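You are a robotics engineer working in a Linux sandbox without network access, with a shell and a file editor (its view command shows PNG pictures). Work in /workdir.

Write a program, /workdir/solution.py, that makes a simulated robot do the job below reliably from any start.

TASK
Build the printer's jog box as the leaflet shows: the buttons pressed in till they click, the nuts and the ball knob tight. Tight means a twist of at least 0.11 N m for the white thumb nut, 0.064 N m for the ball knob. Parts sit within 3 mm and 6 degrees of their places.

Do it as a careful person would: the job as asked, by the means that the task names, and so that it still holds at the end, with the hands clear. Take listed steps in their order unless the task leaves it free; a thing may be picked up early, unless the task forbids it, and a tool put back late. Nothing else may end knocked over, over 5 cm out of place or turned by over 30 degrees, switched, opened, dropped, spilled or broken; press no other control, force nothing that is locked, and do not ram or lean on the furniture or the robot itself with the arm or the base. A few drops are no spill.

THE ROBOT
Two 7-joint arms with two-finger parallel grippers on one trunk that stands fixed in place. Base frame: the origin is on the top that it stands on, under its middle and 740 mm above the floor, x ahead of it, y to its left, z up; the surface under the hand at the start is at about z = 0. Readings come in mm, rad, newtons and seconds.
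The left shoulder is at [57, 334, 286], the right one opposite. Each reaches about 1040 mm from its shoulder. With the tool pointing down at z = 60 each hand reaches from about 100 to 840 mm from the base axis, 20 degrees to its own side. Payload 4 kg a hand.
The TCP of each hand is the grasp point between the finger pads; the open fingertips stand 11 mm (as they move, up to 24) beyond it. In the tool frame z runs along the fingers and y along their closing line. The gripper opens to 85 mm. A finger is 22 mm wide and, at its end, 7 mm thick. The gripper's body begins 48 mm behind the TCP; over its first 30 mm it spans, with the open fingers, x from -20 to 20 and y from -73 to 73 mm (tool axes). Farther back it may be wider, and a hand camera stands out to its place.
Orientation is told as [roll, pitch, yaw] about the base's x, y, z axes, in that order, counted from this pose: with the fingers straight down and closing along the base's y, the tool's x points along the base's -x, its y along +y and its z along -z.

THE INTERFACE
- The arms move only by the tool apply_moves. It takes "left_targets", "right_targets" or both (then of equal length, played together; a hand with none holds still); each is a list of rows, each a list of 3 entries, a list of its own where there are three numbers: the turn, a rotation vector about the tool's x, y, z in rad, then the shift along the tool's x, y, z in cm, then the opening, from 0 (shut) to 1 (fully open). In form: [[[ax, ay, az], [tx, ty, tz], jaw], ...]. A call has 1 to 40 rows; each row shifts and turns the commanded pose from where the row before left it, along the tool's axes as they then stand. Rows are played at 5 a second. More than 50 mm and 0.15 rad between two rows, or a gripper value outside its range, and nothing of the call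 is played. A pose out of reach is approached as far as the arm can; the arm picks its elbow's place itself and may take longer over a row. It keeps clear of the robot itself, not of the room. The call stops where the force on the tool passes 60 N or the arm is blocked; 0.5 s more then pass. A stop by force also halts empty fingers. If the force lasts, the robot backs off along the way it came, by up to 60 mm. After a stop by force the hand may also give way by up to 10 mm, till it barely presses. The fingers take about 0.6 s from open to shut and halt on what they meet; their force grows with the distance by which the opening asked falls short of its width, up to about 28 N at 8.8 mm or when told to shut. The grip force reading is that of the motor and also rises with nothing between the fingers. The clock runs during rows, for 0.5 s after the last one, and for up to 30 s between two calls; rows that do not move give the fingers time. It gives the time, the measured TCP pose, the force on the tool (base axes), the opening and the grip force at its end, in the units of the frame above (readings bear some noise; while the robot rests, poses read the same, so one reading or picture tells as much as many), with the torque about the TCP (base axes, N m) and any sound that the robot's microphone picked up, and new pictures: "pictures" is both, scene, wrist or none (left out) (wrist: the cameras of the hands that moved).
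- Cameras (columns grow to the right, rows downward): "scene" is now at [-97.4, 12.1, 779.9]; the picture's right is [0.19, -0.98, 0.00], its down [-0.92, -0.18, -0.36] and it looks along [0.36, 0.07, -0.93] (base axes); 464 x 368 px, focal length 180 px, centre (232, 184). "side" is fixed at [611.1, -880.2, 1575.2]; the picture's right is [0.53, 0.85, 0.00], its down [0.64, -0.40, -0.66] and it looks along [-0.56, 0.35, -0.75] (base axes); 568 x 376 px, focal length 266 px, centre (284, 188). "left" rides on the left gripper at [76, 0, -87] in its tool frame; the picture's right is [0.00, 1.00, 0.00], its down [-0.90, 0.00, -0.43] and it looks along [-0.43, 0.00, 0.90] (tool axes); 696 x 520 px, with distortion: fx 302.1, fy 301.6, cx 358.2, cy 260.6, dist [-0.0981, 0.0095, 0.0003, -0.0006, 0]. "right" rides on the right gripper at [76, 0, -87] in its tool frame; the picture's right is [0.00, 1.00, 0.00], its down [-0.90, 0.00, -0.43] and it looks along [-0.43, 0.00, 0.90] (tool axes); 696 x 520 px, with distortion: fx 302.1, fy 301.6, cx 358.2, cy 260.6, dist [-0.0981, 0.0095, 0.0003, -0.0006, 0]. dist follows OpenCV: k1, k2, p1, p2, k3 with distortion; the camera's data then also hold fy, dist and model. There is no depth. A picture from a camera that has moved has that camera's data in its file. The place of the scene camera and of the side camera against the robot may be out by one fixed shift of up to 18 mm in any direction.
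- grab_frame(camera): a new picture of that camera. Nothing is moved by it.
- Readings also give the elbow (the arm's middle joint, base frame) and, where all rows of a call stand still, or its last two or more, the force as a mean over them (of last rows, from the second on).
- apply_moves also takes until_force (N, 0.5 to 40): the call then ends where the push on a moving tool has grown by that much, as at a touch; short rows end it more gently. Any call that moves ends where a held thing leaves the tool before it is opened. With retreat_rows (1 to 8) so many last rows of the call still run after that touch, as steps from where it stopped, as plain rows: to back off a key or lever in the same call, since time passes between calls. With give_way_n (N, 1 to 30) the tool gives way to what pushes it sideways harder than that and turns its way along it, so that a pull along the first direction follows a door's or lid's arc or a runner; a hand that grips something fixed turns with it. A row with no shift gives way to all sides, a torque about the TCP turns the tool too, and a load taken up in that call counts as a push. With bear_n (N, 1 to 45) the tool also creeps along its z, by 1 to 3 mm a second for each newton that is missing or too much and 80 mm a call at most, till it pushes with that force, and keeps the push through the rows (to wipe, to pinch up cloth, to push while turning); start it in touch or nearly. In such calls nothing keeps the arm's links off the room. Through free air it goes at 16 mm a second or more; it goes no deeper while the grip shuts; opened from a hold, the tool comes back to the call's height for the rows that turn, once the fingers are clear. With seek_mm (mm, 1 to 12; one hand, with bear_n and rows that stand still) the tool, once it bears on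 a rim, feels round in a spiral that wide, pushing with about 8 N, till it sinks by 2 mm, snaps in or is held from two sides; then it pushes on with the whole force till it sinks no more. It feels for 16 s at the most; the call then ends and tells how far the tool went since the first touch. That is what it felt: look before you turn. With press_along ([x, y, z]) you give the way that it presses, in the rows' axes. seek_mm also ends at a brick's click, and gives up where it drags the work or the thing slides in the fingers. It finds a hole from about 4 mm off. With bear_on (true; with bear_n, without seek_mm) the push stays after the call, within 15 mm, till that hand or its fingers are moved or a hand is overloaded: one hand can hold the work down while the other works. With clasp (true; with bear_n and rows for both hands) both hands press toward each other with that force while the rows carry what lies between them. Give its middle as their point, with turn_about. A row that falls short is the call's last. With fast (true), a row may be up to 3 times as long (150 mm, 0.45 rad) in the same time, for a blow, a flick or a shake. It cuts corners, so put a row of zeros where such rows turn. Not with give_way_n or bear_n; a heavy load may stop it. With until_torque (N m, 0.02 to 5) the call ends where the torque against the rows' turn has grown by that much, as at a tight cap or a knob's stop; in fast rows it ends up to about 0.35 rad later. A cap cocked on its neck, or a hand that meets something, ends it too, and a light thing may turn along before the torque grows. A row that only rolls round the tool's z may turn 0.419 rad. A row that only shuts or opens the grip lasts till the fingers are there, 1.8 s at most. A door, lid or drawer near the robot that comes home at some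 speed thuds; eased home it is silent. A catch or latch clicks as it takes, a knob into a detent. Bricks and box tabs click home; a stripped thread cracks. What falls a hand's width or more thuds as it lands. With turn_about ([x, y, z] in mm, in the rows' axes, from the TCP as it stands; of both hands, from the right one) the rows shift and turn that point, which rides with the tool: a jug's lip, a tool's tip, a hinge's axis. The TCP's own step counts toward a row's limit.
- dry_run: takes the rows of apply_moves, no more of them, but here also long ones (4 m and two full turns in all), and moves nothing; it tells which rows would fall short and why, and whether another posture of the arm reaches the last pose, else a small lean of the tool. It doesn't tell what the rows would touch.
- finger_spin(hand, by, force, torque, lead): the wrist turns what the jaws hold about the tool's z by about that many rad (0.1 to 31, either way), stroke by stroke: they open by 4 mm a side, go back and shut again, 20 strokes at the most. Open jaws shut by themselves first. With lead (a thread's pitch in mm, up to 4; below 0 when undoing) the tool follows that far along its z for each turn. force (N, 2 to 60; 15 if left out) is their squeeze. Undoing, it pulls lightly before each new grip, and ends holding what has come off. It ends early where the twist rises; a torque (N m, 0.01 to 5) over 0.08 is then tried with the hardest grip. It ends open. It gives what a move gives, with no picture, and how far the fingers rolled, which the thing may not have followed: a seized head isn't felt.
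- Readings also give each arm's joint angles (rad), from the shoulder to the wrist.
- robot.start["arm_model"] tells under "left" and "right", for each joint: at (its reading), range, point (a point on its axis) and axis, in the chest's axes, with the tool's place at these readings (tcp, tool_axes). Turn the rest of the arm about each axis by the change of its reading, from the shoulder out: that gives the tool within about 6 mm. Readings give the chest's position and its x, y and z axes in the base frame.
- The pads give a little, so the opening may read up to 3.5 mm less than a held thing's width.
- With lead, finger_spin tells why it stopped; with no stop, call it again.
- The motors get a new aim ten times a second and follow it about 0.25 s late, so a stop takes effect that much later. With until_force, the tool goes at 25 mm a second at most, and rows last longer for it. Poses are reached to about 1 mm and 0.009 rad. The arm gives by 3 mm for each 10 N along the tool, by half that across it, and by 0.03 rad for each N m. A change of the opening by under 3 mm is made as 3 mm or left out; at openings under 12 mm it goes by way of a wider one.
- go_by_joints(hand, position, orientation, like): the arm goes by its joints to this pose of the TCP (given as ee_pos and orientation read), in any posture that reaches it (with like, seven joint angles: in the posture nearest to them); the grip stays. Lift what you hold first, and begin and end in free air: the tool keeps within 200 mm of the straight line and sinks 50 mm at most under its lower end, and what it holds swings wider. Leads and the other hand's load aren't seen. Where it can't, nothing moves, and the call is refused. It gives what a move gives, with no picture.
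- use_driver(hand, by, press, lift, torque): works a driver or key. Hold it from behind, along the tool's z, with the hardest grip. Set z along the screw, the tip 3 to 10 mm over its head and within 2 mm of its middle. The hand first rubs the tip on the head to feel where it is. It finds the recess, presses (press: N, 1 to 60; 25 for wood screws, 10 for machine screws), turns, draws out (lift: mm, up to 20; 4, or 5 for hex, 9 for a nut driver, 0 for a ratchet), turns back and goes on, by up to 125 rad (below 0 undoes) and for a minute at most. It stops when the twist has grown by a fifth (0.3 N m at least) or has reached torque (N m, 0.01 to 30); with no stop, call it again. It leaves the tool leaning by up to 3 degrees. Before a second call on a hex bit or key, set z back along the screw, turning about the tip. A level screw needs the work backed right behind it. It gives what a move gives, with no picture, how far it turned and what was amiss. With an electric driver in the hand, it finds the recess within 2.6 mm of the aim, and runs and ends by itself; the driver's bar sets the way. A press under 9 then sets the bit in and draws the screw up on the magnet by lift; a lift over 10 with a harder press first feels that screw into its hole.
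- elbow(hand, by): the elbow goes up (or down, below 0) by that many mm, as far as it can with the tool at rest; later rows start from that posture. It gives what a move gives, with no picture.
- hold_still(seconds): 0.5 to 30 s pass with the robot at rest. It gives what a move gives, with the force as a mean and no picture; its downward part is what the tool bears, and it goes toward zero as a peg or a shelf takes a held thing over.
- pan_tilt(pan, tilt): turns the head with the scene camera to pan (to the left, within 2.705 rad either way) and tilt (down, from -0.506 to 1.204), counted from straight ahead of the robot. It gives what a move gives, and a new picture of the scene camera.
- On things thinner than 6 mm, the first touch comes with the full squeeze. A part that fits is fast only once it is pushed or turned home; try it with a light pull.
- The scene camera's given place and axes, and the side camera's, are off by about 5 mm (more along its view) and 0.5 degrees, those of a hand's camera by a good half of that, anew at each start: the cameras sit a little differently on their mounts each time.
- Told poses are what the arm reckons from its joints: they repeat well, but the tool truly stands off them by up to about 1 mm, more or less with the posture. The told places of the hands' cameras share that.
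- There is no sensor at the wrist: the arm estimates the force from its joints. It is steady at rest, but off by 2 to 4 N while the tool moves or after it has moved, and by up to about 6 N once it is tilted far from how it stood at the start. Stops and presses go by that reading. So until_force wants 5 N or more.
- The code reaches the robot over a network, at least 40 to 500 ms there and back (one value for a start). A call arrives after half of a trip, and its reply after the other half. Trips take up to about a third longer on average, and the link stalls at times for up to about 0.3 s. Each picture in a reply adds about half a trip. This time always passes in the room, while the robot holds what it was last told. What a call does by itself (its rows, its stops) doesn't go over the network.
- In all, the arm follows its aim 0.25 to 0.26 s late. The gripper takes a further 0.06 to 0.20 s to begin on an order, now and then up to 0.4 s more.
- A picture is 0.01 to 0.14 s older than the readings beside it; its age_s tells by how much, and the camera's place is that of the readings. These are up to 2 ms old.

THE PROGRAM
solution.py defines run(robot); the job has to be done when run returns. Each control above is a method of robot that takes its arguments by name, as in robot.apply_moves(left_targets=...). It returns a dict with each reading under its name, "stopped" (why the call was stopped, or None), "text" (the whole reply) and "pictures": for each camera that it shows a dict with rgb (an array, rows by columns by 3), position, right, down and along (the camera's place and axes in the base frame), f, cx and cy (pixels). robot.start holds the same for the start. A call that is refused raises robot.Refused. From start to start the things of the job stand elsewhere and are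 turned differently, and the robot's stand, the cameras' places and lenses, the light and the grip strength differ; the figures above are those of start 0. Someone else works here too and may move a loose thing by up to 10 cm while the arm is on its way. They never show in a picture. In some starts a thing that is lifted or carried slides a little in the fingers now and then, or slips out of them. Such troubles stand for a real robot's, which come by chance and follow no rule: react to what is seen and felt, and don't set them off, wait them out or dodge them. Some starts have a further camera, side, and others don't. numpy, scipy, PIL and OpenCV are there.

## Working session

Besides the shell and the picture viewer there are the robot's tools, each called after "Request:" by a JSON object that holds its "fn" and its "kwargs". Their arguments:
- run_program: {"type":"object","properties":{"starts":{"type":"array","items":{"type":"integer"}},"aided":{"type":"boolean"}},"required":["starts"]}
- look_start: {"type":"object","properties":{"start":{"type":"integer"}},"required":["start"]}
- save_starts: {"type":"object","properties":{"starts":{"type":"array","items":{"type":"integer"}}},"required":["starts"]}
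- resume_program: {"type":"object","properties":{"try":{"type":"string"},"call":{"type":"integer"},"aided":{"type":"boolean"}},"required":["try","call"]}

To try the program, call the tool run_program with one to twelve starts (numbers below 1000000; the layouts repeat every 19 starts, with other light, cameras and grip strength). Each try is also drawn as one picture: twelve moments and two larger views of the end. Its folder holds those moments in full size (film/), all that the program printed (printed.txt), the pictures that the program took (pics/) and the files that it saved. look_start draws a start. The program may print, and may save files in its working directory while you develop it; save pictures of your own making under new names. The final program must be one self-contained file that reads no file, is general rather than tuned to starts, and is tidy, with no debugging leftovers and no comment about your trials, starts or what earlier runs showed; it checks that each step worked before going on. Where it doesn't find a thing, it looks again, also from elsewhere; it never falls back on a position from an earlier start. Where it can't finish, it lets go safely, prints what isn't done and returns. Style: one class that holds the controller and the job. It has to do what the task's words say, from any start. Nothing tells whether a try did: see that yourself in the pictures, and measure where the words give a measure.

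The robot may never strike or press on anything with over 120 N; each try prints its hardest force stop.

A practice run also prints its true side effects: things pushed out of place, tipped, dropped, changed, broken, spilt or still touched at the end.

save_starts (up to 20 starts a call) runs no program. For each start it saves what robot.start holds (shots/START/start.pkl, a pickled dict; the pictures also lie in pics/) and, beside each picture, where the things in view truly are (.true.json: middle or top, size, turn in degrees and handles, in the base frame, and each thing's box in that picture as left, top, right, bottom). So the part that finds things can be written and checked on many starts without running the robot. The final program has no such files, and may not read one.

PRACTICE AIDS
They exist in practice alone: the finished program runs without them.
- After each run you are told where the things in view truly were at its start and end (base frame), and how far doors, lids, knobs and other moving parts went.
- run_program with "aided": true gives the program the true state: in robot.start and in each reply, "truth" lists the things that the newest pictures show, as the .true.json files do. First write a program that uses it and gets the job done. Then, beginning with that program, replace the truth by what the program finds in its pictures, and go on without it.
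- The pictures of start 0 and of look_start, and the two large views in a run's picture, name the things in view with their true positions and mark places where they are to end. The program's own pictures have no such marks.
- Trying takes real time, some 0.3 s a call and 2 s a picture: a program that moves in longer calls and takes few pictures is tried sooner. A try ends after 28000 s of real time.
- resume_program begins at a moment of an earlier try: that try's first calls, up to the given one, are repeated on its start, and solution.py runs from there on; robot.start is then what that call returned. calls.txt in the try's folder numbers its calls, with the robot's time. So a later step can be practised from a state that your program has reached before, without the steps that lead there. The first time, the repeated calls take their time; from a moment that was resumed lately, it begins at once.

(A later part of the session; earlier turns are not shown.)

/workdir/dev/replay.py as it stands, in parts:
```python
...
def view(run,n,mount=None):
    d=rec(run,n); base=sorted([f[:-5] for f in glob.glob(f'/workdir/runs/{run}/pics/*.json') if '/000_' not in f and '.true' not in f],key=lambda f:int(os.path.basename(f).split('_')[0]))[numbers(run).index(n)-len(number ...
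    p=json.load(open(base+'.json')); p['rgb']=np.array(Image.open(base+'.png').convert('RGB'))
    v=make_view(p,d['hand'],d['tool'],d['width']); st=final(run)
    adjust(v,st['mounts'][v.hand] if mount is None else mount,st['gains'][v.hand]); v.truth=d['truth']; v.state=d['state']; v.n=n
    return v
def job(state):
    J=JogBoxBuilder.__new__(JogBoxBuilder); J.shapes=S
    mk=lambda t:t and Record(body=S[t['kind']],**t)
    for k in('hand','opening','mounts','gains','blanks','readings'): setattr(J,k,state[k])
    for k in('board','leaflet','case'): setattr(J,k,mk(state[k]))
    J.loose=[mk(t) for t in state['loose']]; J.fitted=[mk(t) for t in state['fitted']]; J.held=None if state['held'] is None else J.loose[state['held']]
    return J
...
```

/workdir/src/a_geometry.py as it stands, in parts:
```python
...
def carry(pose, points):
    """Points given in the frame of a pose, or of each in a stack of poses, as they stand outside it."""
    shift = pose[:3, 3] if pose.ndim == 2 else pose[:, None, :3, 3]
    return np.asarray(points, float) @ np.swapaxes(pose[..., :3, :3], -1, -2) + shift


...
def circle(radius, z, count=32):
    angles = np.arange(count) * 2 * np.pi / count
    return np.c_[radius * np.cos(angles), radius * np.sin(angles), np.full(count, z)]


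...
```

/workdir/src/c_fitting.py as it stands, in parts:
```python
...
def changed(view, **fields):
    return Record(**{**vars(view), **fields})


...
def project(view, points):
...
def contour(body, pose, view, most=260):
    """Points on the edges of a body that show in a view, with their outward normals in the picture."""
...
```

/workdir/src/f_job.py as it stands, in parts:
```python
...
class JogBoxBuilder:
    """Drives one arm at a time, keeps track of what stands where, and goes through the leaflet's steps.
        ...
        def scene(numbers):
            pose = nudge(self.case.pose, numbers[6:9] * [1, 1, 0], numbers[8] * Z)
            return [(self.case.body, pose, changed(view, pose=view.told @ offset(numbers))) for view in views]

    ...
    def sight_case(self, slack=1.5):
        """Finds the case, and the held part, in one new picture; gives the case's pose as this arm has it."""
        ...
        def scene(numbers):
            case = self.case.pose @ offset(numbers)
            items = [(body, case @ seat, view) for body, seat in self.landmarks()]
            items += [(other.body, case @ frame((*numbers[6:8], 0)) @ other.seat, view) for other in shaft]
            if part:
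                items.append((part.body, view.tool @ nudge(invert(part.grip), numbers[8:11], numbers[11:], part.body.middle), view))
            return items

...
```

Request:
{"fn": "run_program", "kwargs": {"starts": [0,2,15,17], "aided": true}}

```text
start 0: the program ran to its end; ended at 559 s after 371 calls; force stops 0; side effects: none; picture: runs/010_start0/film.png
truly, at the start (base frame, mm): joystick unit middle [267.0, 335.0, 47.0], turned 73.0 degrees; battery block middle [206.0, 297.0, 17.0], turned -177.0 degrees; button panel middle [407.0, 350.0, 33.0], turned -90.0 degrees; dust collar middle [462.0, -331.0, 6.0], turned -13.0 degrees; white thumb nut middle [408.0, -74.0, 15.0], turned 68.0 degrees; white thumb nut middle [452.0, -90.0, 15.0], turned 29.0 degrees; ball knob middle [501.0, -203.0, 15.0], turned 121.0 degrees; white push button middle [144.0, -44.0, 14.0], turned -134.0 degrees; green push button middle [296.0, -309.0, 14.0], turned -59.0 degrees; yellow push button middle [293.0, -135.0, 22.0], turned -49.0 degrees; black push button middle [170.0, -134.0, 14.0], turned -116.0 degrees; black push button middle [62.0, -104.0, 14.0], turned -149.0 degrees; stop button middle [254.0, -218.0, 28.0], turned 22.0 degrees; jog box leaflet middle [616.0, 109.0, 133.0], turned -91.0 degrees; jog box case middle [340.0, 100.0, 36.0], turned -90.0 degrees; jog box parts board middle [340.0, 100.0, 10.0], turned -90.0 degrees
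truly, at the end (base frame, mm): joystick unit middle [340.0, 163.0, 51.0], turned 91.0 degrees; battery block middle [341.0, 94.0, 21.0], turned 91.0 degrees; radio module middle [341.0, 39.0, 19.0], turned -89.0 degrees; button panel middle [409.0, 351.0, 33.0], turned -90.0 degrees; dust collar middle [462.0, -331.0, 6.0], turned -13.0 degrees; white thumb nut middle [408.0, -74.0, 15.0], turned 68.0 degrees; white thumb nut middle [452.0, -90.0, 15.0], turned 29.0 degrees; ball knob middle [501.0, -203.0, 15.0], turned 121.0 degrees; white push button middle [144.0, -44.0, 14.0], turned -134.0 degrees; green push button middle [296.0, -309.0, 14.0], turned -59.0 degrees; yellow push button middle [293.0, -135.0, 22.0], turned -49.0 degrees; black push button middle [170.0, -134.0, 14.0], turned -116.0 degrees; black push button middle [62.0, -104.0, 14.0], turned -149.0 degrees; stop button middle [254.0, -218.0, 28.0], turned 22.0 degrees; yellow cloth middle [309.0, -531.0, 21.0], its own corners [[252.0, -595.0, 1.0], [227.0, -528.0, 1.0], [382.0, -540.0, 1.0], [358.0, -645.0, 2.0]], 24% lying open; jog box leaflet middle [616.0, 109.0, 133.0], turned -91.0 degrees
panel: the case is not where it was
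panel: the case is not where it was
panel: the case is not where it was
panel: the case is not where it was
panel: the case is not where it was
panel: the case is not where it was
Traceback (most recent call last):
  File "solution.py", line 1590, in run
    for step in STEPS[len(d.fitted):OPTS.get('until',99)]: d.do_step(*step)
                                                           ~~~~~~~~~^^^^^^^
  File "solution.py", line 1572, in do_step
    super().do_step(kind,x,y)
    ~~~~~~~~~~~~~~~^^^^^^^^^^
  File "solution.py", line 1479, in do_step
    raise RuntimeError(f'the {kind} could not be fitted')
RuntimeError: the panel could not be fitted

start 2: the program ran to its end; ended at 553 s after 300 calls; force stops 0; side effects: none; picture: runs/010_start2/film.png
truly, at the start (base frame, mm): joystick unit middle [102.0, 180.0, 39.0], turned -114.0 degrees; battery block middle [210.0, 265.0, 17.0], turned -180.0 degrees; radio module middle [209.0, 439.0, 11.0], turned 154.0 degrees; button panel middle [407.0, 300.0, 33.0], turned -90.0 degrees; dust collar middle [469.0, -370.0, 6.0], turned 141.0 degrees; white thumb nut middle [473.0, -82.0, 15.0], turned -85.0 degrees; white thumb nut middle [473.0, 28.0, 15.0], turned 85.0 degrees; ball knob middle [464.0, -203.0, 23.0], turned 162.0 degrees; white push button middle [60.0, -128.0, 14.0], turned -41.0 degrees; green push button middle [238.0, -119.0, 22.0], turned 142.0 degrees; yellow push button middle [211.0, -292.0, 22.0], turned -137.0 degrees; black push button middle [167.0, -85.0, 14.0], turned 116.0 degrees; black push button middle [271.0, -305.0, 22.0], turned -151.0 degrees; stop button middle [211.0, -170.0, 28.0], turned -168.0 degrees; jog box leaflet middle [610.0, -35.0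, 133.0], turned -87.0 degrees; jog box case middle [340.0, 50.0, 36.0], turned -90.0 degrees
truly, at the end (base frame, mm): joystick unit middle [102.0, 180.0, 39.0], turned -114.0 degrees; battery block middle [233.0, 245.0, 17.0], turned 120.0 degrees; radio module middle [338.0, -7.0, 19.0], turned 90.0 degrees; button panel middle [407.0, 300.0, 33.0], turned -90.0 degrees; dust collar middle [469.0, -370.0, 6.0], turned 141.0 degrees; ball knob middle [464.0, -203.0, 23.0], turned 162.0 degrees; white push button middle [60.0, -128.0, 14.0], turned -41.0 degrees; green push button middle [238.0, -119.0, 22.0], turned 142.0 degrees; yellow push button middle [211.0, -292.0, 22.0], turned -137.0 degrees; black push button middle [167.0, -85.0, 14.0], turned 116.0 degrees; black push button middle [271.0, -305.0, 22.0], turned -151.0 degrees; stop button middle [211.0, -170.0, 28.0], turned -168.0 degrees; jog box case middle [339.0, 57.0, 36.0], turned -91.0 degrees; jog box parts board middle [340.0, 50.0, 10.0], turned -90.0 degrees; trial print middle [680.0, 550.0, 45.0], turned -76.0 degrees; printed cone middle [660.0, 630.0, 35.0], turned -90.0 degrees
battery: the part is no longer there
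battery: the part does not go in
battery: the case is not where it was
battery: the case is not where it was
battery: the case is not where it was
battery: the case is not where it was
Traceback (most recent call last):
  File "solution.py", line 1590, in run
    for step in STEPS[len(d.fitted):OPTS.get('until',99)]: d.do_step(*step)
                                                           ~~~~~~~~~^^^^^^^
  File "solution.py", line 1572, in do_step
    super().do_step(kind,x,y)
    ~~~~~~~~~~~~~~~^^^^^^^^^^
  File "solution.py", line 1479, in do_step
    raise RuntimeError(f'the {kind} could not be fitted')
RuntimeError: the battery could not be fitted

start 15: the program ran to its end; ended at 1401 s after 794 calls; force stops 0; side effects: none; picture: runs/010_start15/film.png
truly, at the start (base frame, mm): joystick unit middle [247.0, 254.0, 47.0], turned -88.0 degrees; button panel middle [407.0, 350.0, 33.0], turned -90.0 degrees; dust collar middle [405.0, -168.0, 14.0], turned 36.0 degrees; white thumb nut middle [461.0, 129.0, 15.0], turned 152.0 degrees; white thumb nut middle [503.0, -47.0, 7.0], turned 11.0 degrees; ball knob middle [413.0, -260.0, 23.0], turned 62.0 degrees; green push button middle [238.0, -232.0, 22.0], turned 14.0 degrees; yellow push button middle [369.0, -92.0, 22.0], turned -115.0 degrees; black push button middle [356.0, -317.0, 14.0], turned 111.0 degrees; stop button middle [249.0, -181.0, 28.0], turned -179.0 degrees; jog box leaflet middle [629.0, 127.0, 133.0], turned -88.0 degrees; jog box case middle [340.0, 100.0, 36.0], turned -90.0 degrees; jog box parts board middle [340.0, 100.0, 10.0], turned -90.0 degrees; trial print middle [680.0, 600.0, 45.0], turned -76.0 degrees
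truly, at the end (base frame, mm): joystick unit middle [275.0, 185.0, 51.0], turned -90.0 degrees; battery block middle [277.0, 116.0, 20.0], turned 90.0 degrees; radio module middle [277.0, 60.0, 19.0], turned 91.0 degrees; button panel middle [276.0, 124.0, 66.0], turned -90.0 degrees; dust collar middle [405.0, -168.0, 14.0], turned 36.0 degrees; white thumb nut middle [461.0, 129.0, 15.0], turned 152.0 degrees; white thumb nut middle [503.0, -47.0, 7.0], turned 11.0 degrees; ball knob middle [413.0, -260.0, 23.0], turned 62.0 degrees; white push button middle [136.0, -65.0, 14.0], turned -104.0 degrees; green push button middle [238.0, -232.0, 22.0], turned 14.0 degrees; yellow push button middle [298.0, -83.0, 22.0], turned -117.0 degrees; black push button middle [101.0, -135.0, 14.0], turned -29.0 degrees; black push button middle [356.0, -317.0, 14.0], turned 111.0 degrees; stop button middle [249.0, -181.0, 28.0], turned -179.0 degrees; jog box case middle [276.0, 124.0, 36.0], turned -90.0 degrees; yellow cloth middle [309.0, -531.0, 21.0], its own corners [[252.0, -595.0, 1.0], [227.0, -528.0, 1.0], [382.0, -540.0, 1.0], [358.0, -645.0, 2.0]], 24% lying open
panel: it stands 16.1 mm off its seat
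panel: the part is nowhere to be seen
panel: the part is nowhere to be seen
panel: the part is nowhere to be seen
panel: the part is nowhere to be seen
panel: the part is nowhere to be seen
Traceback (most recent call last):
  File "solution.py", line 1590, in run
    for step in STEPS[len(d.fitted):OPTS.get('until',99)]: d.do_step(*step)
                                                           ~~~~~~~~~^^^^^^^
  File "solution.py", line 1572, in do_step
    super().do_step(kind,x,y)
    ~~~~~~~~~~~~~~~^^^^^^^^^^
  File "solution.py", line 1479, in do_step
    raise RuntimeError(f'the {kind} could not be fitted')
RuntimeError: the panel could not be fitted

start 17: the program ran to its end; ended at 1071 s after 694 calls; force stops 0; side effects: none; picture: runs/010_start17/film.png
truly, at the start (base frame, mm): battery block middle [280.0, 159.0, 17.0], turned -118.0 degrees; radio module middle [177.0, 357.0, 11.0], turned -31.0 degrees; button panel middle [407.0, 250.0, 33.0], turned -90.0 degrees; dust collar middle [518.0, -230.0, 6.0], turned -50.0 degrees; white thumb nut middle [430.0, -204.0, 15.0], turned 105.0 degrees; white thumb nut middle [480.0, -15.0, 15.0], turned 2.0 degrees; ball knob middle [451.0, -340.0, 23.0], turned 66.0 degrees; white push button middle [293.0, -179.0, 22.0], turned -71.0 degrees; black push button middle [268.0, -441.0, 14.0], turned 176.0 degrees; stop button middle [340.0, -315.0, 28.0], turned -43.0 degrees; jog box leaflet middle [621.0, 37.0, 133.0], turned -92.0 degrees; jog box case middle [340.0, 0.0, 36.0], turned -90.0 degrees; jog box parts board middle [340.0, 0.0, 10.0], turned -90.0 degrees
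truly, at the end (base frame, mm): joystick unit middle [277.0, 85.0, 51.0], turned 180.0 degrees; battery block middle [276.0, 18.0, 20.0], turned -90.0 degrees; radio module middle [277.0, -39.0, 19.0], turned 89.0 degrees; button panel middle [276.0, 25.0, 66.0], turned -90.0 degrees; dust collar middle [518.0, -230.0, 6.0], turned -50.0 degrees; white thumb nut middle [430.0, -204.0, 15.0], turned 105.0 degrees; white thumb nut middle [480.0, -15.0, 15.0], turned 2.0 degrees; ball knob middle [451.0, -340.0, 23.0], turned 66.0 degrees; white push button middle [293.0, -179.0, 22.0], turned -71.0 degrees; yellow push button middle [127.0, -156.0, 14.0], turned 156.0 degrees; black push button middle [268.0, -441.0, 14.0], turned 176.0 degrees; black push button middle [199.0, -355.0, 22.0], turned -164.0 degrees; stop button middle [340.0, -315.0, 28.0], turned -43.0 degrees; jog box case middle [277.0, 25.0, 36.0], turned -90.0 degrees; jog box parts board middle [340.0, 0.0, 10.0], turned -90.0 degrees; yellow cloth middle [310.0, -631.0, 21.0], its own corners [[252.0, -695.0, 1.0], [227.0, -628.0, 1.0], [382.0, -640.0, 1.0], [358.0, -745.0, 2.0]], 24% lying open
panel: the case is not where it was
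panel: it stands 15.6 mm off its seat
panel: the part is nowhere to be seen
panel: the part is no longer there
panel: the part is nowhere to be seen
panel: the part is no longer there
Traceback (most recent call last):
  File "solution.py", line 1590, in run
    for step in STEPS[len(d.fitted):OPTS.get('until',99)]: d.do_step(*step)
                                                           ~~~~~~~~~^^^^^^^
  File "solution.py", line 1572, in do_step
    super().do_step(kind,x,y)
    ~~~~~~~~~~~~~~~^^^^^^^^^^
  File "solution.py", line 1479, in do_step
    raise RuntimeError(f'the {kind} could not be fitted')
RuntimeError: the panel could not be fitted
```

```bash
cd /workdir; grep -v " list " runs/010_start15/log.txt | cut -c1-230 | head -90
```

```text
  54   92.4  148 l mount left [3.37, 2.11, -4.22] [-3.6, 0.5, -0.5]
  54   92.4  148 l mount right [-0.91, -2.54, -0.53] [5.4, -0.2, 0.1]
  54   92.4  148 l ==== STEP 0 radio
  60  118.4  181 l examined True radio [220.5, 433.4, 15.7] tilt 0 yaw 162.0 low 8.5 | TRUE d[-0.5, 0.4, 0.7] tilt 0 yaw 161.0 z[8.0, 22.0] like 0.48
  60  118.4  181 l stand_up radio
  62  129.7  193 l grasp lean 20 rel 20 open 40 q [-0.984, 0.86, -1.117, 2.347, 0.976, 1.082, -0.583] pred -0.06
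  69  136.8  204 l settle 6 [[-0.36, -0.22, -0.2]]
  70  136.8  207 l mv 3 {'until_force': 8} [228.4, 430.7, 36.1] [0.002, -0.353, 2.817] F [1.2, -3.1, -2.0] w 39.6 
  72  141.4  213 l grasped radio [220.3, 433.1, 15.7] tilt 0 yaw 161.4 low 8.5 | TRUE d[-0.7, 0.1, -13.3] tilt 0 yaw 161.0 z[23.0, 36.0] w 26.0
  75  149.3  233 l mv 10 {'until_force': 6} [234.5, -61.1, 36.4] [0.004, -0.346, 2.1] F [-0.1, -2.5, 1.2] w 26.0 stopped in row 10 (left hand): the force on the tool changed by as much as 
  83  163.6  258 l examined True radio [230.4, -54.3, 15.9] tilt 0 yaw 120.6 low 8.7 | TRUE d[0.4, 0.7, 0.9] tilt 0 yaw 120.0 z[8.0, 22.0] like 0.48
  85  173.5  270 l grasp lean 0 rel 0 open 40 q [0.518, 0.918, -1.031, 1.906, 0.998, 0.949, -1.014] pred -0.53
  92  180.7  281 l settle 6 [[-0.79, -0.2, 0.45]]
  93  180.7  283 l mv 3 {'until_force': 8} [230.0, -54.7, 36.3] [-0.004, -0.002, 2.098] F [0.0, -2.2, 0.3] w 40.8 
  95  185.3  289 l grasped radio [230.1, -54.4, 15.9] tilt 0 yaw 120.3 low 8.7 | TRUE d[-0.9, 0.6, -14.1] tilt 0 yaw 120.0 z[23.0, 37.0] w 26.0
  98  190.6  301 l case [339.58, 100.23, 8.67] moved [0.0, -0.34]  0.1 low 8.0 | TRUE d[-0.4, 0.2, 0.5] tilt 0 yaw 0.0 z[8.0, 65.0]
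  98  190.6  301 l held radio [339.3, 36.7, 38.0] tilt 0 yaw 180.0 low 30.6 | TRUE d[-0.7, -0.3, 1.0] tilt 1 yaw 180.0 z[30.0, 44.0] slid [-0.15, -0.26, -0.01] [0.0, 10.0, -5.0]
 102  195.9  311 l settle 4 [[-0.26, -0.02, -0.21]]
 103  195.9  316 l mv 9 {'until_force': 6} [339.8, 35.7, 43.7] [-0.002, -0.002, -3.138] F [0.1, 0.5, 2.0] w 26.0 
 108  203.9  332 l mv 11 {'until_force': 8} [340.3, 35.7, 49.5] [0.0, -0.005, -3.14] F [-0.9, -0.7, 1.9] w 0.0 stopped in row 11 (left hand): the force on the tool changed by as much as 
 109  208.6  335 l press radio 0.2 False
 109  208.6  335 l ==== STEP 1 battery
 115  216.5  353 l examined True battery [186.5, 259.0, 14.5] tilt 21 yaw -88.9 low 0.4 | TRUE d[-0.5, 0.0, 0.5] tilt 20 yaw 91.0 z[0.0, 28.0] like 0.39
 115  216.5  353 l stand_up battery
 122  239.6  384 l grasp lean 53 rel 50 open 48 q [0.712, 1.367, -1.133, 2.157, 0.901, 1.677, 1.829] pred 2.37
 129  247.2  395 l settle 6 [[-0.27, -0.23, 0.08]]
 130  247.2  397 l mv 3 {'until_force': 8} [180.0, 246.0, 32.2] [0.529, 0.792, -1.162] F [-0.5, -1.8, -0.4] w 47.9 
 132  251.7  402 l grasped battery [186.2, 259.3, 14.2] tilt 21 yaw -89.1 low 0.1 | TRUE d[0.2, 0.3, -14.8] tilt 20 yaw 91.0 z[16.0, 43.0] w 34.0
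 135  258.5  416 l mv 10 {'until_force': 6} [242.5, -97.9, 36.1] [0.002, 0.873, 0.002] F [0.4, -3.1, 1.0] w 34.0 stopped in row 10 (left hand): the force on the tool changed by as much as 
 143  274.0  438 l examined True battery [229.1, -97.1, 16.7] tilt 0 yaw 178.9 low 8.2 | TRUE d[-0.9, 0.9, -0.3] tilt 0 yaw 180.0 z[8.0, 25.0] like 0.41
 145  281.0  445 l grasp lean 0 rel 0 open 48 q [0.572, 1.0, -1.082, 1.768, 1.023, 1.052, 1.117] pred 1.58
 152  288.3  456 l settle 6 [[-0.01, 0.29, 0.06]]
 153  288.3  457 l mv 3 {'until_force': 8} [229.5, -97.1, 36.4] [0.005, 0.0, -0.01] F [0.7, -2.4, -0.4] w 48.5 
 155  293.2  464 l grasped battery [229.8, -97.2, 16.7] tilt 0 yaw 179.3 low 8.2 | TRUE d[-0.2, -0.2, -15.3] tilt 0 yaw 179.0 z[23.0, 41.0] w 34.0
 158  298.4  476 l case [340.26, 100.95, 8.08] moved [0.68, 0.72]  0.2 low 8.0 | TRUE d[0.3, 1.0, 0.5] tilt 0 yaw 0.0 z[8.0, 65.0]
 158  298.4  476 l held battery [339.3, 92.2, 39.1] tilt 1 yaw 180.0 low 30.4 | TRUE d[0.3, 0.2, 0.1] tilt 0 yaw 180.0 z[30.0, 47.0] slid [0.5, 0.44, 0.01] [0.0, 9.0, -1.0]
 161  302.6  481 l settle 3 [[-0.12, -0.07, 0.11]]
 162  302.6  485 l mv 10 {'until_force': 6} [340.0, 92.6, 43.4] [-0.002, -0.009, -0.004] F [0.6, -1.7, 1.4] w 34.0 stopped in row 9 (left hand): the force on the tool changed by as much as w
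 167  311.1  498 l mv 12 {'until_force': 8} [340.1, 93.1, 52.7] [-0.002, 0.0, 0.005] F [0.2, -2.4, 0.0] w 0.0 stopped in row 12 (left hand): the force on the tool changed by as much as 
 168  316.0  501 l press battery -0.6 False
 168  316.0  501 l ==== STEP 2 joystick
 174  327.4  522 l examined True joystick [246.6, 254.4, 47.3] tilt 0 yaw -91.0 low 8.3 | TRUE d[-0.4, 0.4, 0.3] tilt 0 yaw 2.0 z[8.0, 86.0] like 0.34
 178  343.9  537 r grasp lean 0 rel 0 open 56 q [0.899, 1.086, -0.92, 1.103, 0.822, 1.3, -0.175] pred -0.11
 181  347.6  542 r settle 2 [[-0.21, 0.09, 0.12]]
 182  347.6  544 r mv 3 {'until_force': 8} [246.2, 253.7, 47.5] [0.004, 0.0, -1.58] F [1.1, 1.0, 1.0] w 55.9 
 184  352.6  550 r grasped joystick [246.7, 254.2, 47.3] tilt 0 yaw -90.3 low 8.3 | TRUE d[0.7, -0.8, -14.7] tilt 0 yaw 1.0 z[23.0, 101.0] w 42.8
 187  357.4  558 r case [339.95, 100.47, 8.02] moved [-0.31, -0.48]  -0.1 low 8.0 | TRUE d[-0.1, 0.5, 0.5] tilt 0 yaw 0.0 z[8.0, 65.0]
 187  357.4  558 r held joystick [340.2, 161.0, 70.0] tilt 1 yaw -90.1 low 30.6 | TRUE d[0.2, 1.0, 1.0] tilt 0 yaw 2.0 z[30.0, 108.0] slid [0.17, 0.07, 0.0] [0.0, -13.0, 1.0]
 188  359.7  560 r settle 1 [[-0.02, 0.19, 0.1]]
 189  359.7  562 r mv 12 {'until_force': 6} [340.4, 160.3, 59.7] [0.0, 0.017, -1.569] F [1.2, 0.0, 0.7] w 42.3 stopped in row 6 (right hand): the force on the tool changed by as much as 
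 190  361.7  564 r case [339.71, 100.32, 7.9] moved [-0.24, -0.15]  -0.1 low 8.0 | TRUE d[-0.3, 0.3, 0.5] tilt 0 yaw 0.0 z[8.0, 65.0]
 190  361.7  564 r held joystick [340.4, 160.9, 59.0] tilt 1 yaw -90.0 low 19.6 | TRUE d[-0.6, 0.9, -0.0] tilt 0 yaw 1.0 z[20.0, 98.0] slid [-0.04, -0.09, 0.01] [0.0, 15.0, -0.0]
 197  369.7  572 r settle 6 [[-0.36, -0.57, -0.42]]
 198  369.7  574 r mv 12 {'until_force': 6} [339.8, 160.0, 59.2] [-0.002, -0.002, -1.571] F [0.2, 0.0, 0.9] w 42.3 stopped in row 8 (right hand): the force on the tool changed by as much as 
 199  372.2  577 r case [339.8, 100.41, 7.94] moved [0.1, 0.09]  -0.2 low 8.0 | TRUE d[-0.2, 0.4, 0.5] tilt 0 yaw 0.0 z[8.0, 65.0]
 199  372.2  577 r held joystick [340.2, 161.1, 58.9] tilt 1 yaw -90.1 low 19.6 | TRUE d[0.2, 1.1, 0.9] tilt 2 yaw 1.0 z[19.0, 98.0] slid [1.0, 0.41, 0.0] [1.0, 12.0, 1.0]
 206  380.2  584 r settle 6 [[0.88, -0.51, 0.24]]
 207  380.2  587 r mv 12 {'until_force': 6} [340.3, 159.0, 59.3] [0.0, -0.011, -1.571] F [-0.3, -0.9, 1.7] w 42.3 stopped in row 6 (right hand): the force on the tool changed by as much as 
 208  382.3  596 r mv 2 {'bear_n': 10, 'seek_mm': 4} [337.2, 161.2, 51.9] [0.009, 0.003, -1.57] F [1.0, 0.3, -0.1] w 42.0 stopped in row 2 (right hand): it sank and bears again, or is held from two the right tool went since the fi
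 213  394.1  604 r mv 12 {'until_force': 8} [339.5, 160.0, 113.6] [0.0, -0.005, -1.571] F [-1.0, 0.1, 2.6] w 0.0 stopped in row 12 (right hand): the force on the tool changed by as much as
 214  399.0  606 r press joystick -0.7 False
 214  399.0  606 r ==== STEP 3 panel
 222  413.5  619 l examined True panel [406.5, 350.6, 32.4] tilt 0 yaw 0.1 low 19.6 | TRUE d[-0.5, 0.6, -0.6] tilt 0 yaw 0.0 z[20.0, 45.0] like 0.65
 224  418.3  622 l grasp lean 0 rel 0 open 28.6 q [-0.536, 0.688, -0.716, 1.944, 0.648, 0.759, 1.009] pred 1.22
 231  425.8  630 l settle 6 [[-0.22, -0.42, 0.56]]
 232  425.8  631 l mv 3 {'until_force': 8} [463.1, 350.7, 52.0] [-0.003, 0.001, 1.566] F [0.3, -1.6, 1.4] w 28.1 
 234  430.1  635 l grasped panel [406.2, 350.5, 32.8] tilt 0 yaw 0.0 low 20.1 | TRUE d[-2.8, 0.5, -14.2] tilt 0 yaw 0.0 z[34.0, 60.0] w 14.8
 237  435.3  642 l case [338.57, 100.99, 7.87] moved [-1.23, 0.58]  0.2 low 8.0 | TRUE d[-0.4, 1.0, 0.5] tilt 0 yaw 1.0 z[8.0, 65.0]
 237  435.3  642 l held panel [311.1, 101.6, 113.7] tilt 0 yaw -0.6 low 100.9 | TRUE d[-0.9, 0.6, -0.3] tilt 0 yaw -1.0 z[101.0, 127.0] slid [-0.19, -0.65, 0.0] [1.0, -0.0, 1.0]
 244  444.6  652 l settle 6 [[-0.25, -0.78, 0.47], [0.2, -0.54, 0.37]]
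 245  444.6  657 l mv 13 {'until_force': 6} [394.8, 100.7, 86.5] [0.0, 0.002, 1.576] F [0.0, -1.3, 0.3] w 14.8 stopped in row 13 (left hand): the force on the tool changed by as much as 
 250  454.1  670 l mv 12 {'until_force': 8} [330.9, 125.9, 99.4] [-0.004, 0.004, 1.578] F [2.2, -1.4, 0.2] w 14.8 stopped in row 3 (left hand): the force on the tool changed by as much as w
 251  457.2  673 l press panel 16.1 False
 255  461.0  681 l mv 12 {'until_force': 8} [330.9, 125.9, 99.4] [0.002, -0.005, 1.578] F [1.8, -2.5, 2.4] w 14.8 stopped in row 3 (left hand): the force on the tool changed by as much as w
 256  464.1  683 l press panel 16.1 False
 256  464.1  683 l SETBACK RuntimeError: it stands 16.1 mm off its seat
 264  475.2  694 l examined False panel [337.3, 101.3, 65.5] tilt 1 yaw 0.6 low 51.1 | TRUE d[61.3, -22.7, -0.5] tilt 0 yaw 0.0 z[54.0, 79.0] like 0.00
 298  534.3  761 l examined False panel [271.4, 125.5, 31.6] tilt 0 yaw 0.8 low 18.5 | TRUE d[-4.6, 1.5, -34.4] tilt 0 yaw 0.0 z[54.0, 79.0] like 0.18
 336  602.5  843 r examined False panel [267.9, 129.0, 34.1] tilt 1 yaw 0.0 low 20.4 | TRUE d[-8.1, 5.0, -31.9] tilt 0 yaw 0.0 z[54.0, 79.0] like 0.21
 368  659.0  911 l examined False panel [270.5, 125.3, 31.7] tilt 0 yaw 0.6 low 19.0 | TRUE d[-5.5, 1.3, -34.3] tilt 0 yaw 0.0 z[54.0, 79.0] like 0.23
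 368  659.0  911 l SETBACK RuntimeError: the part is nowhere to be seen
 404  719.5  979 l examined False panel [272.1, 125.4, 32.9] tilt 0 yaw 1.0 low 19.5 | TRUE d[-3.9, 1.4, -33.1] tilt 0 yaw 0.0 z[54.0, 79.0] like 0.18
 442  786.8 1058 r examined False panel [268.0, 128.9, 33.8] tilt 1 yaw 0.0 low 20.0 | TRUE d[-8.0, 4.9, -32.2] tilt 0 yaw 0.0 z[54.0, 79.0] like 0.22
 474  842.4 1123 l examined False panel [271.4, 125.3, 31.9] tilt 0 yaw 0.9 low 18.7 | TRUE d[-4.6, 1.3, -34.1] tilt 0 yaw 0.0 z[54.0, 79.0] like 0.19
 474  842.4 1123 l SETBACK RuntimeError: the part is nowhere to be seen
 510  903.4 1189 l examined False panel [272.1, 125.3, 32.9] tilt 0 yaw 0.9 low 19.8 | TRUE d[-3.9, 1.3, -33.1] tilt 0 yaw 0.0 z[54.0, 79.0] like 0.19
 548  970.6 1262 r examined False panel [268.1, 121.5, 34.1] tilt 1 yaw 0.0 low 19.7 | TRUE d[-7.9, -2.5, -31.9] tilt 0 yaw 0.0 z[54.0, 79.0] like 0.22
 580 1027.0 1329 l examined False panel [272.7, 125.6, 33.3] tilt 0 yaw 1.1 low 19.9 | TRUE d[-3.3, 1.6, -32.7] tilt 0 yaw 0.0 z[54.0, 79.0] like 0.19
 580 1027.0 1329 l SETBACK RuntimeError: the part is nowhere to be seen
 616 1089.2 1402 l examined False panel [272.6, 125.4, 33.4] tilt 0 yaw 1.0 low 20.0 | TRUE d[-3.4, 1.4, -32.6] tilt 0 yaw 0.0 z[54.0, 79.0] like 0.19
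```

```bash
cd /workdir; cat > dev/lg.sh <<'E'
#!/bin/bash
# lg.sh run from to : compact log
awk -v a=${2:-0} -v b=${3:-99999} '$1+0>=a && $1+0<=b' /workdir/runs/$1/log.txt | grep -v " list " | sed -E "s/^ *([0-9]+) +[0-9.]+ +[0-9]+ /\1 /; s/stopped in row ([0-9]+) \((left|right) hand\): the force on the tool changed.*[a-z] ?(heard.*)?$/STOP\1 \3/; s/\{'until_force': ([0-9]+)\}/uf\1/; s/, /,/g; s/ low [0-9.-]+//; s/ q \[[^]]*\] pred.*//" | cut -c1-${W:-170}
E
chmod +x dev/lg.sh; dev/lg.sh 010_start2 54 200 | grep -v "grasp lean"; echo; dev/lg.sh 010_start0 54 230 | grep -E "STEP|case|held|uf6|press|SETB|settle"
```

```text
54 l mount left [-2.56,2.98,4.78] [-3.8,-0.8,0.4]
54 l mount right [2.47,1.69,1.71] [2.8,8.3,3.9]
54 l ==== STEP 0 radio
60 l examined True radio [209.2,439.4,12.7] tilt 9 yaw -116.4 | TRUE d[0.2,0.4,1.7] tilt 10 yaw 244.0 z[0.0,23.0] like 0.44
60 l stand_up radio
64 l settle 1 [[0.25,0.14,0.03]]
65 l mv 3 uf8 [213.5,451.4,30.6] [0.085,-0.302,-2.058] F [-0.2,0.9,2.3] w 40.0 
67 l grasped radio [209.1,439.5,12.8] tilt 9 yaw -117.0 | TRUE d[0.1,-0.5,-14.2] tilt 10 yaw 244.0 z[16.0,39.0] w 26.5
70 l mv 9 uf6 [283.4,229.5,36.0] [0.0,-0.174,-2.616] F [0.8,1.7,2.5] w 26.0 STOP9 
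78 l examined True radio [273.9,223.4,16.1] tilt 0 yaw 31.1 | TRUE d[-0.1,0.4,1.1] tilt 0 yaw 211.0 z[8.0,22.0] like 0.48
84 r settle 1 [[0.24,0.0,0.32]]
85 r mv 3 uf8 [274.8,223.3,37.1] [-0.003,-0.004,0.548] F [-1.5,0.0,0.7] w 40.5 
87 r grasped radio [274.9,223.2,16.1] tilt 0 yaw 31.3 | TRUE d[0.9,0.2,-12.9] tilt 1 yaw 211.0 z[22.0,36.0] w 25.5
90 r case [340.79,49.81,7.98] moved [1.14,-0.43]  0.1 | TRUE d[0.8,-0.2,0.5] tilt 0 yaw 0.0 z[8.0,65.0]
90 r held radio [339.0,-13.5,38.1] tilt 1 yaw 0.1 | TRUE d[0.0,0.5,1.1] tilt 1 yaw 180.0 z[30.0,44.0] slid [0.59,0.21,0.01] [-0.0,22.0,1.0]
91 r settle 1 [[0.26,-0.11,-0.1]]
92 r mv 9 uf6 [340.7,-14.3,49.1] [0.0,-0.024,0.0] F [-2.5,-0.2,2.1] w 25.5 STOP6 
93 r case [340.92,50.14,8.06] moved [0.13,0.32]  0.0 | TRUE d[0.9,0.1,0.5] tilt 0 yaw 0.0 z[8.0,65.0]
93 r held radio [341.1,-13.7,27.2] tilt 0 yaw -0.1 | TRUE d[0.1,0.3,1.2] tilt 1 yaw 180.0 z[19.0,34.0] slid [-0.13,0.42,0.0] [-0.0,10.0,1.0]
95 r settle 1 [[-0.01,-0.01,-0.77]]
96 r mv 9 uf6 [340.7,-14.2,49.2] [-0.002,-0.03,0.004] F [-1.4,0.4,2.1] w 25.5 STOP6 
97 r case [340.9,49.89,7.94] moved [-0.02,-0.25]  0.1 | TRUE d[0.9,-0.1,0.5] tilt 0 yaw 0.0 z[8.0,65.0]
97 r held radio [341.2,-14.1,27.3] tilt 0 yaw 0.2 | TRUE d[0.2,-0.1,1.3] tilt 2 yaw 180.0 z[19.0,34.0] slid [0.09,-0.47,-0.0] [-0.0,2.0,-1.0]
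99 r settle 1 [[0.17,0.06,0.12]]
100 r mv 9 uf6 [340.7,-14.3,49.0] [-0.002,-0.033,0.003] F [-1.8,-0.4,-0.2] w 25.5 STOP6 
101 r mv 2 {'bear_n': 10,'seek_mm': 4} [333.4,-17.3,43.9] [-0.005,-0.026,0.0] F [3.4,-4.2,11.6] w 25.5  the right tool went since the first touch: [-7.3,-3.1,-5.0]
106 r mv 11 uf8 [340.9,-14.0,49.2] [0.004,-0.002,0.0] F [-1.9,0.5,2.4] w 0.0 STOP11 
107 r press radio -0.1 False
107 r ==== STEP 1 battery
115 l examined True battery [209.0,265.5,15.8] tilt 0 yaw -90.3 | TRUE d[-1.0,0.5,-1.2] tilt 0 yaw -90.0 z[8.0,25.0] like 0.40
120 r grasped battery [209.3,264.9,15.8] tilt 0 yaw -89.8 | TRUE d[-0.7,-0.1,-1.2] tilt 0 yaw -90.0 z[8.0,25.0] w 48.3
120 r SETBACK RuntimeError: the part is no longer there
130 l examined True battery [209.7,265.4,16.4] tilt 0 yaw 90.5 | TRUE d[-0.3,0.4,-0.6] tilt 0 yaw -90.0 z[8.0,25.0] like 0.38
141 r settle 6 [[0.46,-0.89,-0.74]]
142 r mv 3 uf8 [209.6,265.6,36.8] [-0.002,-0.003,-1.559] F [-1.1,-0.5,1.2] w 48.3 
144 r grasped battery [209.6,264.7,16.4] tilt 0 yaw 90.5 | TRUE d[0.6,0.7,-14.6] tilt 0 yaw -90.0 z[22.0,39.0] w 34.0
147 r case [342.92,47.64,6.62] moved [2.02,-2.26]  -0.5 | TRUE d[7.9,1.6,0.5] tilt 0 yaw 0.0 z[8.0,65.0]
147 r held battery [341.0,41.5,39.7] tilt 1 yaw -0.0 | TRUE d[1.0,-0.5,-0.3] tilt 0 yaw 180.0 z[31.0,48.0] slid [0.37,0.23,0.01] [0.0,6.0,-1.0]
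152 r settle 5 [[-0.1,0.18,0.27]]
153 r mv 10 uf6 [343.5,39.8,49.5] [-0.003,-0.005,3.131] F [-1.3,-0.2,1.6] w 34.0 STOP5 
154 r case [342.79,46.12,7.72] moved [-0.13,-1.52]  -0.6 | TRUE d[7.8,0.1,0.5] tilt 0 yaw 0.0 z[8.0,65.0]
154 r held battery [342.1,39.5,27.1] tilt 1 yaw -0.7 | TRUE d[-0.9,-0.5,-1.9] tilt 1 yaw 179.0 z[20.0,38.0] slid [-1.04,0.1,-0.02] [0.0,-23.0,3.0]
157 r settle 2 [[-0.18,0.05,-0.1]]
158 r mv 10 uf6 [344.3,38.6,49.2] [0.0,0.015,3.138] F [-1.7,0.1,1.4] w 34.0 STOP8 
159 r case [343.33,46.08,8.03] moved [0.54,-0.03]  -0.7 | TRUE d[8.3,0.1,0.5] tilt 0 yaw 0.0 z[8.0,65.0]
159 r held battery [344.1,38.5,28.2] tilt 1 yaw -0.0 | TRUE d[0.1,-0.5,0.2] tilt 1 yaw 180.0 z[19.0,37.0] slid [0.85,-0.2,0.01] [0.0,11.0,-5.0]
161 r settle 1 [[-0.19,0.19,-0.5]]
162 r mv 10 uf6 [343.4,38.6,49.3] [0.0,0.007,3.129] F [-1.1,0.6,1.6] w 34.0 STOP6 
163 r mv 2 {'bear_n': 10,'seek_mm': 4} [341.9,39.9,48.8] [0.003,0.018,3.112] F [-0.5,-0.6,9.3] w 34.0  the right tool went since the first touch: [-1.4,1.2,-0.3]
164 r case [343.98,47.3,7.82] moved [0.65,1.22]  -0.7 | TRUE d[7.0,-0.7,0.5] tilt 0 yaw -1.0 z[8.0,65.0]
164 r held battery [342.4,39.8,28.5] tilt 2 yaw -1.3 | TRUE d[1.4,-0.2,0.5] tilt 1 yaw 178.0 z[19.0,37.0] slid [0.83,-0.13,0.01] [-0.0,20.0,-5.0]
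165 r SETBACK RuntimeError: the part does not go in
168 r mv 9 uf6 [231.1,245.8,37.7] [-0.004,-0.016,-2.621] F [-2.4,-1.2,2.1] w 34.0 STOP9 
178 l examined True battery [229.5,246.1,16.6] tilt 0 yaw 30.0 | TRUE d[0.5,0.1,-0.4] tilt 0 yaw 210.0 z[8.0,25.0] like 0.43
185 r settle 2 [[0.1,-0.3,0.36]]
186 r mv 3 uf8 [229.0,246.0,36.7] [-0.002,0.009,-2.613] F [-0.6,-0.1,0.7] w 48.1 
188 r grasped battery [229.4,246.1,16.6] tilt 0 yaw 30.1 | TRUE d[0.4,0.1,-14.4] tilt 0 yaw 210.0 z[22.0,39.0] w 34.0
191 r case [345.73,47.4,8.22] moved [1.75,0.1]  -0.9 | TRUE d[8.7,-0.6,0.5] tilt 0 yaw -1.0 z[8.0,65.0]
191 r held battery [344.0,39.6,39.7] tilt 0 yaw -0.8 | TRUE d[-0.0,-0.4,-0.3] tilt 1 yaw 179.0 z[31.0,49.0] slid [0.1,0.06,-0.0] [-0.0,-2.0,2.0]
192 r settle 1 [[-0.05,0.17,-0.21]]
193 r mv 10 uf6 [345.9,40.0,48.9] [0.002,0.003,3.128] F [-1.0,1.3,1.9] w 34.0 STOP8 
194 r case [345.52,47.54,8.14] moved [-0.21,0.13]  -1.0 | TRUE d[8.5,-0.5,0.5] tilt 0 yaw -1.0 z[8.0,65.0]
194 r held battery [346.4,40.4,28.7] tilt 1 yaw -1.2 | TRUE d[0.4,0.4,-0.3] tilt 0 yaw 179.0 z[20.0,37.0] slid [0.11,-0.45,-0.0] [-0.0,8.0,5.0]

54 l ==== STEP 0 radio
69 l settle 6 [[-0.46,0.2,-0.61]]
75 l mv 9 uf6 [241.8,-60.2,35.8] [0.0,-0.525,2.618] F [1.5,1.4,4.2] w 25.9 STOP9 
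91 l settle 5 [[0.27,-0.04,0.0]]
97 l case [340.67,100.61,7.81] moved [-0.08,0.27]  0.2 | TRUE d[0.7,0.6,0.5] tilt 0 yaw 0.0 z[8.0,65.0]
97 l held radio [341.2,36.7,37.7] tilt 0 yaw 179.8 | TRUE d[1.2,0.7,0.7] tilt 0 yaw 0.0 z[31.0,44.0] slid [0.48,0.13,0.01] [0.0,1.0,3.0]
98 l settle 1 [[-0.01,0.01,0.08]]
99 l mv 9 uf6 [340.9,36.6,43.5] [-0.005,-0.004,-3.133] F [0.4,1.8,3.8] w 25.9 STOP9 
105 l press radio -0.2 False
105 l ==== STEP 1 battery
122 r settle 6 [[-0.13,0.13,0.55]]
128 r case [339.95,99.64,8.2] moved [-0.72,-0.97]  0.1 | TRUE d[-0.0,-0.4,0.5] tilt 0 yaw 0.0 z[8.0,65.0]
128 r held battery [340.9,92.6,39.9] tilt 0 yaw 0.4 | TRUE d[-0.1,-0.4,-0.1] tilt 0 yaw 180.0 z[32.0,49.0] slid [0.38,0.36,0.0] [0.0,-3.0,0.0]
134 r settle 6 [[-0.4,0.34,0.01]]
135 r mv 10 uf6 [339.5,91.7,43.4] [0.002,0.0,3.14] F [0.3,-0.4,2.6] w 34.0 STOP10 
141 r press battery -0.5 False
141 r ==== STEP 2 joystick
156 r settle 2 [[-0.02,0.13,0.55]]
162 r case [340.22,99.72,8.19] moved [0.27,0.08]  -0.0 | TRUE d[0.2,-0.3,0.5] tilt 0 yaw 0.0 z[8.0,65.0]
162 r held joystick [340.2,158.2,69.9] tilt 1 yaw 90.1 | TRUE d[0.2,-0.8,-0.1] tilt 0 yaw 180.0 z[31.0,109.0] slid [-1.4,0.13,-0.0] [1.0,-10.0,-0.0]
163 r settle 1 [[-0.01,0.17,-0.13]]
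164 r mv 12 uf6 [339.9,161.3,58.1] [0.002,0.012,-1.571] F [-1.7,-1.4,1.0] w 42.2 STOP7 
165 r case [340.07,99.85,7.95] moved [-0.15,0.13]  -0.0 | TRUE d[0.1,-0.1,0.5] tilt 0 yaw 0.0 z[8.0,65.0]
165 r held joystick [340.0,161.0,59.2] tilt 1 yaw 90.1 | TRUE d[-0.0,0.0,0.2] tilt 1 yaw 180.0 z[20.0,98.0] slid [0.5,-0.13,0.0] [1.0,-14.0,-3.0]
167 r settle 1 [[0.12,-0.23,0.04]]
168 r mv 12 uf6 [340.7,160.5,50.8] [0.0,0.019,-1.571] F [0.0,-2.0,1.2] w 42.2 STOP11 
174 r press joystick -0.6 False
174 r ==== STEP 3 panel
191 l settle 6 [[-0.61,0.15,-0.2]]
197 l case [340.09,100.66,8.07] moved [0.02,0.81]  0.2 | TRUE d[0.1,0.7,0.5] tilt 0 yaw 0.0 z[8.0,65.0]
197 l held panel [311.9,97.7,113.8] tilt 0 yaw 0.1 | TRUE d[-1.1,-2.3,6.8] tilt 2 yaw 0.0 z[91.0,122.0] slid [-2.17,-0.06,-0.01] [1.0,-4.0,-5.0]
204 l settle 6 [[0.38,0.78,-0.66],[-0.72,0.18,-1.18]]
205 l mv 12 uf6 [397.1,104.3,93.0] [0.0,0.0,-1.566] F [0.7,0.1,2.0] w 15.2 STOP8 
206 l SETBACK RuntimeError: the case is not where it was
209 l mv 10 uf6 [468.4,351.3,58.7] [0.003,0.005,-1.585] F [0.2,2.2,4.3] w 14.8 STOP5 
226 l settle 6 [[0.51,-0.27,-0.15]]
```

View /workdir/runs/010_start15/film.png

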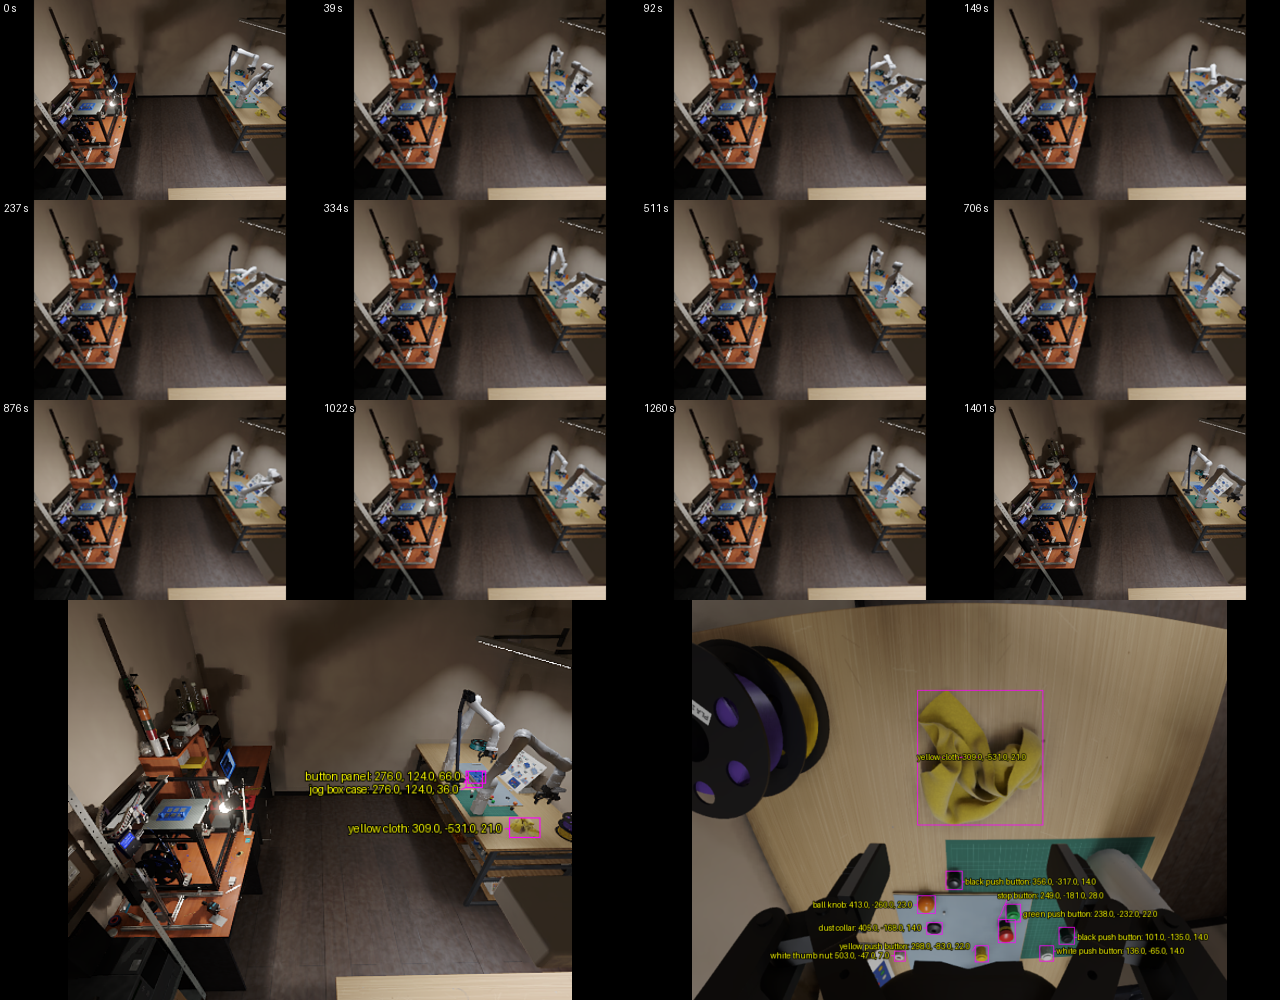

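```bash
cd /workdir; cat > dev/h1.py <<'E'
from replay import *
def sight(run,n,**k):
    v=view(run,n); J=job(v.state); J.look=lambda: v; got={}
    import builtins
    f=globals()['fit']
    def spy(scene,*a,**kw):
        x=f(scene,*a,**kw); got['items']=scene(x); got['x']=x; return x
    G=JogBoxBuilder.sight_case.__globals__; G['fit']=spy
    try: c=J.sight_case(**k)
    except RuntimeError as e: c=None; print(e)
    finally: G['fit']=f
    return J,v,c,got
def around(items,v,pose,half,size=480):
    P=project(v,carry(pose,np.array([[half,half,0],[-half,half,0],[half,-half,0],[-half,-half,0]]))); c=P.mean(0); k=size/(P.max(0)-P.min(0)).max()
    M=np.array([[-k,0,size/2+k*c[0]],[0,-k,size/2+k*c[1]]]); im=cv2.warpAffine((255*(v.rgb/255)**0.75).astype(np.uint8),M,(size,size),flags=cv2.INTER_CUBIC); raw=im.copy()
    for i,it in enumerate(items):
        l=contour(*it,most=1500 if i==0 else 300)
        for p in l.pixels:
            q=M@[*p,1]
            if abs(q).max()<2000: cv2.circle(im,(int(q[0]*16),int(q[1]*16)),12,(0,255,0) if i==0 else (255,0,255),-1,cv2.LINE_AA,4)
    return np.hstack([raw,im])
if __name__=='__main__':
    rows=[]
    for a in sys.argv[1:]:
        run,n=a.split(':'); J,v,c,got=sight(run,int(n)); it=got['items']; print(a,np.round(got['x']*([1]*3+[1e3]*3+[1]*5+[1e3]*3)[:len(got['x'])],2))
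        rows.append(around(it,v,it[-1][1],35 if J.held.kind!='panel' else 110))
    cv2.imwrite('/tmp/a.png',np.vstack(rows)[...,::-1])
E
rm -f /tmp/a.png; python dev/h1.py 010_start2:93 010_start15:190 010_start0:165
```

```text
010_start2:93 [ 0.14  0.34  0.04  0.22  0.34 -0.08  0.    0.   -0.2   0.42  0.   -0.1
  9.54  1.05]
010_start15:190 [-3.300e-01 -5.700e-01 -1.700e-01  2.900e-01 -1.000e-02 -1.120e+00
  0.000e+00  0.000e+00 -6.100e-01 -9.000e-02  1.000e-02  9.000e-02
  1.453e+01 -1.500e-01]
010_start0:165 [-2.400e-01  1.300e-01 -3.000e-02 -1.400e-01 -1.600e-01 -1.480e+00
  0.000e+00  0.000e+00  1.050e+00 -1.100e-01  1.000e-02  6.500e-01
 -1.418e+01 -2.640e+00]
```

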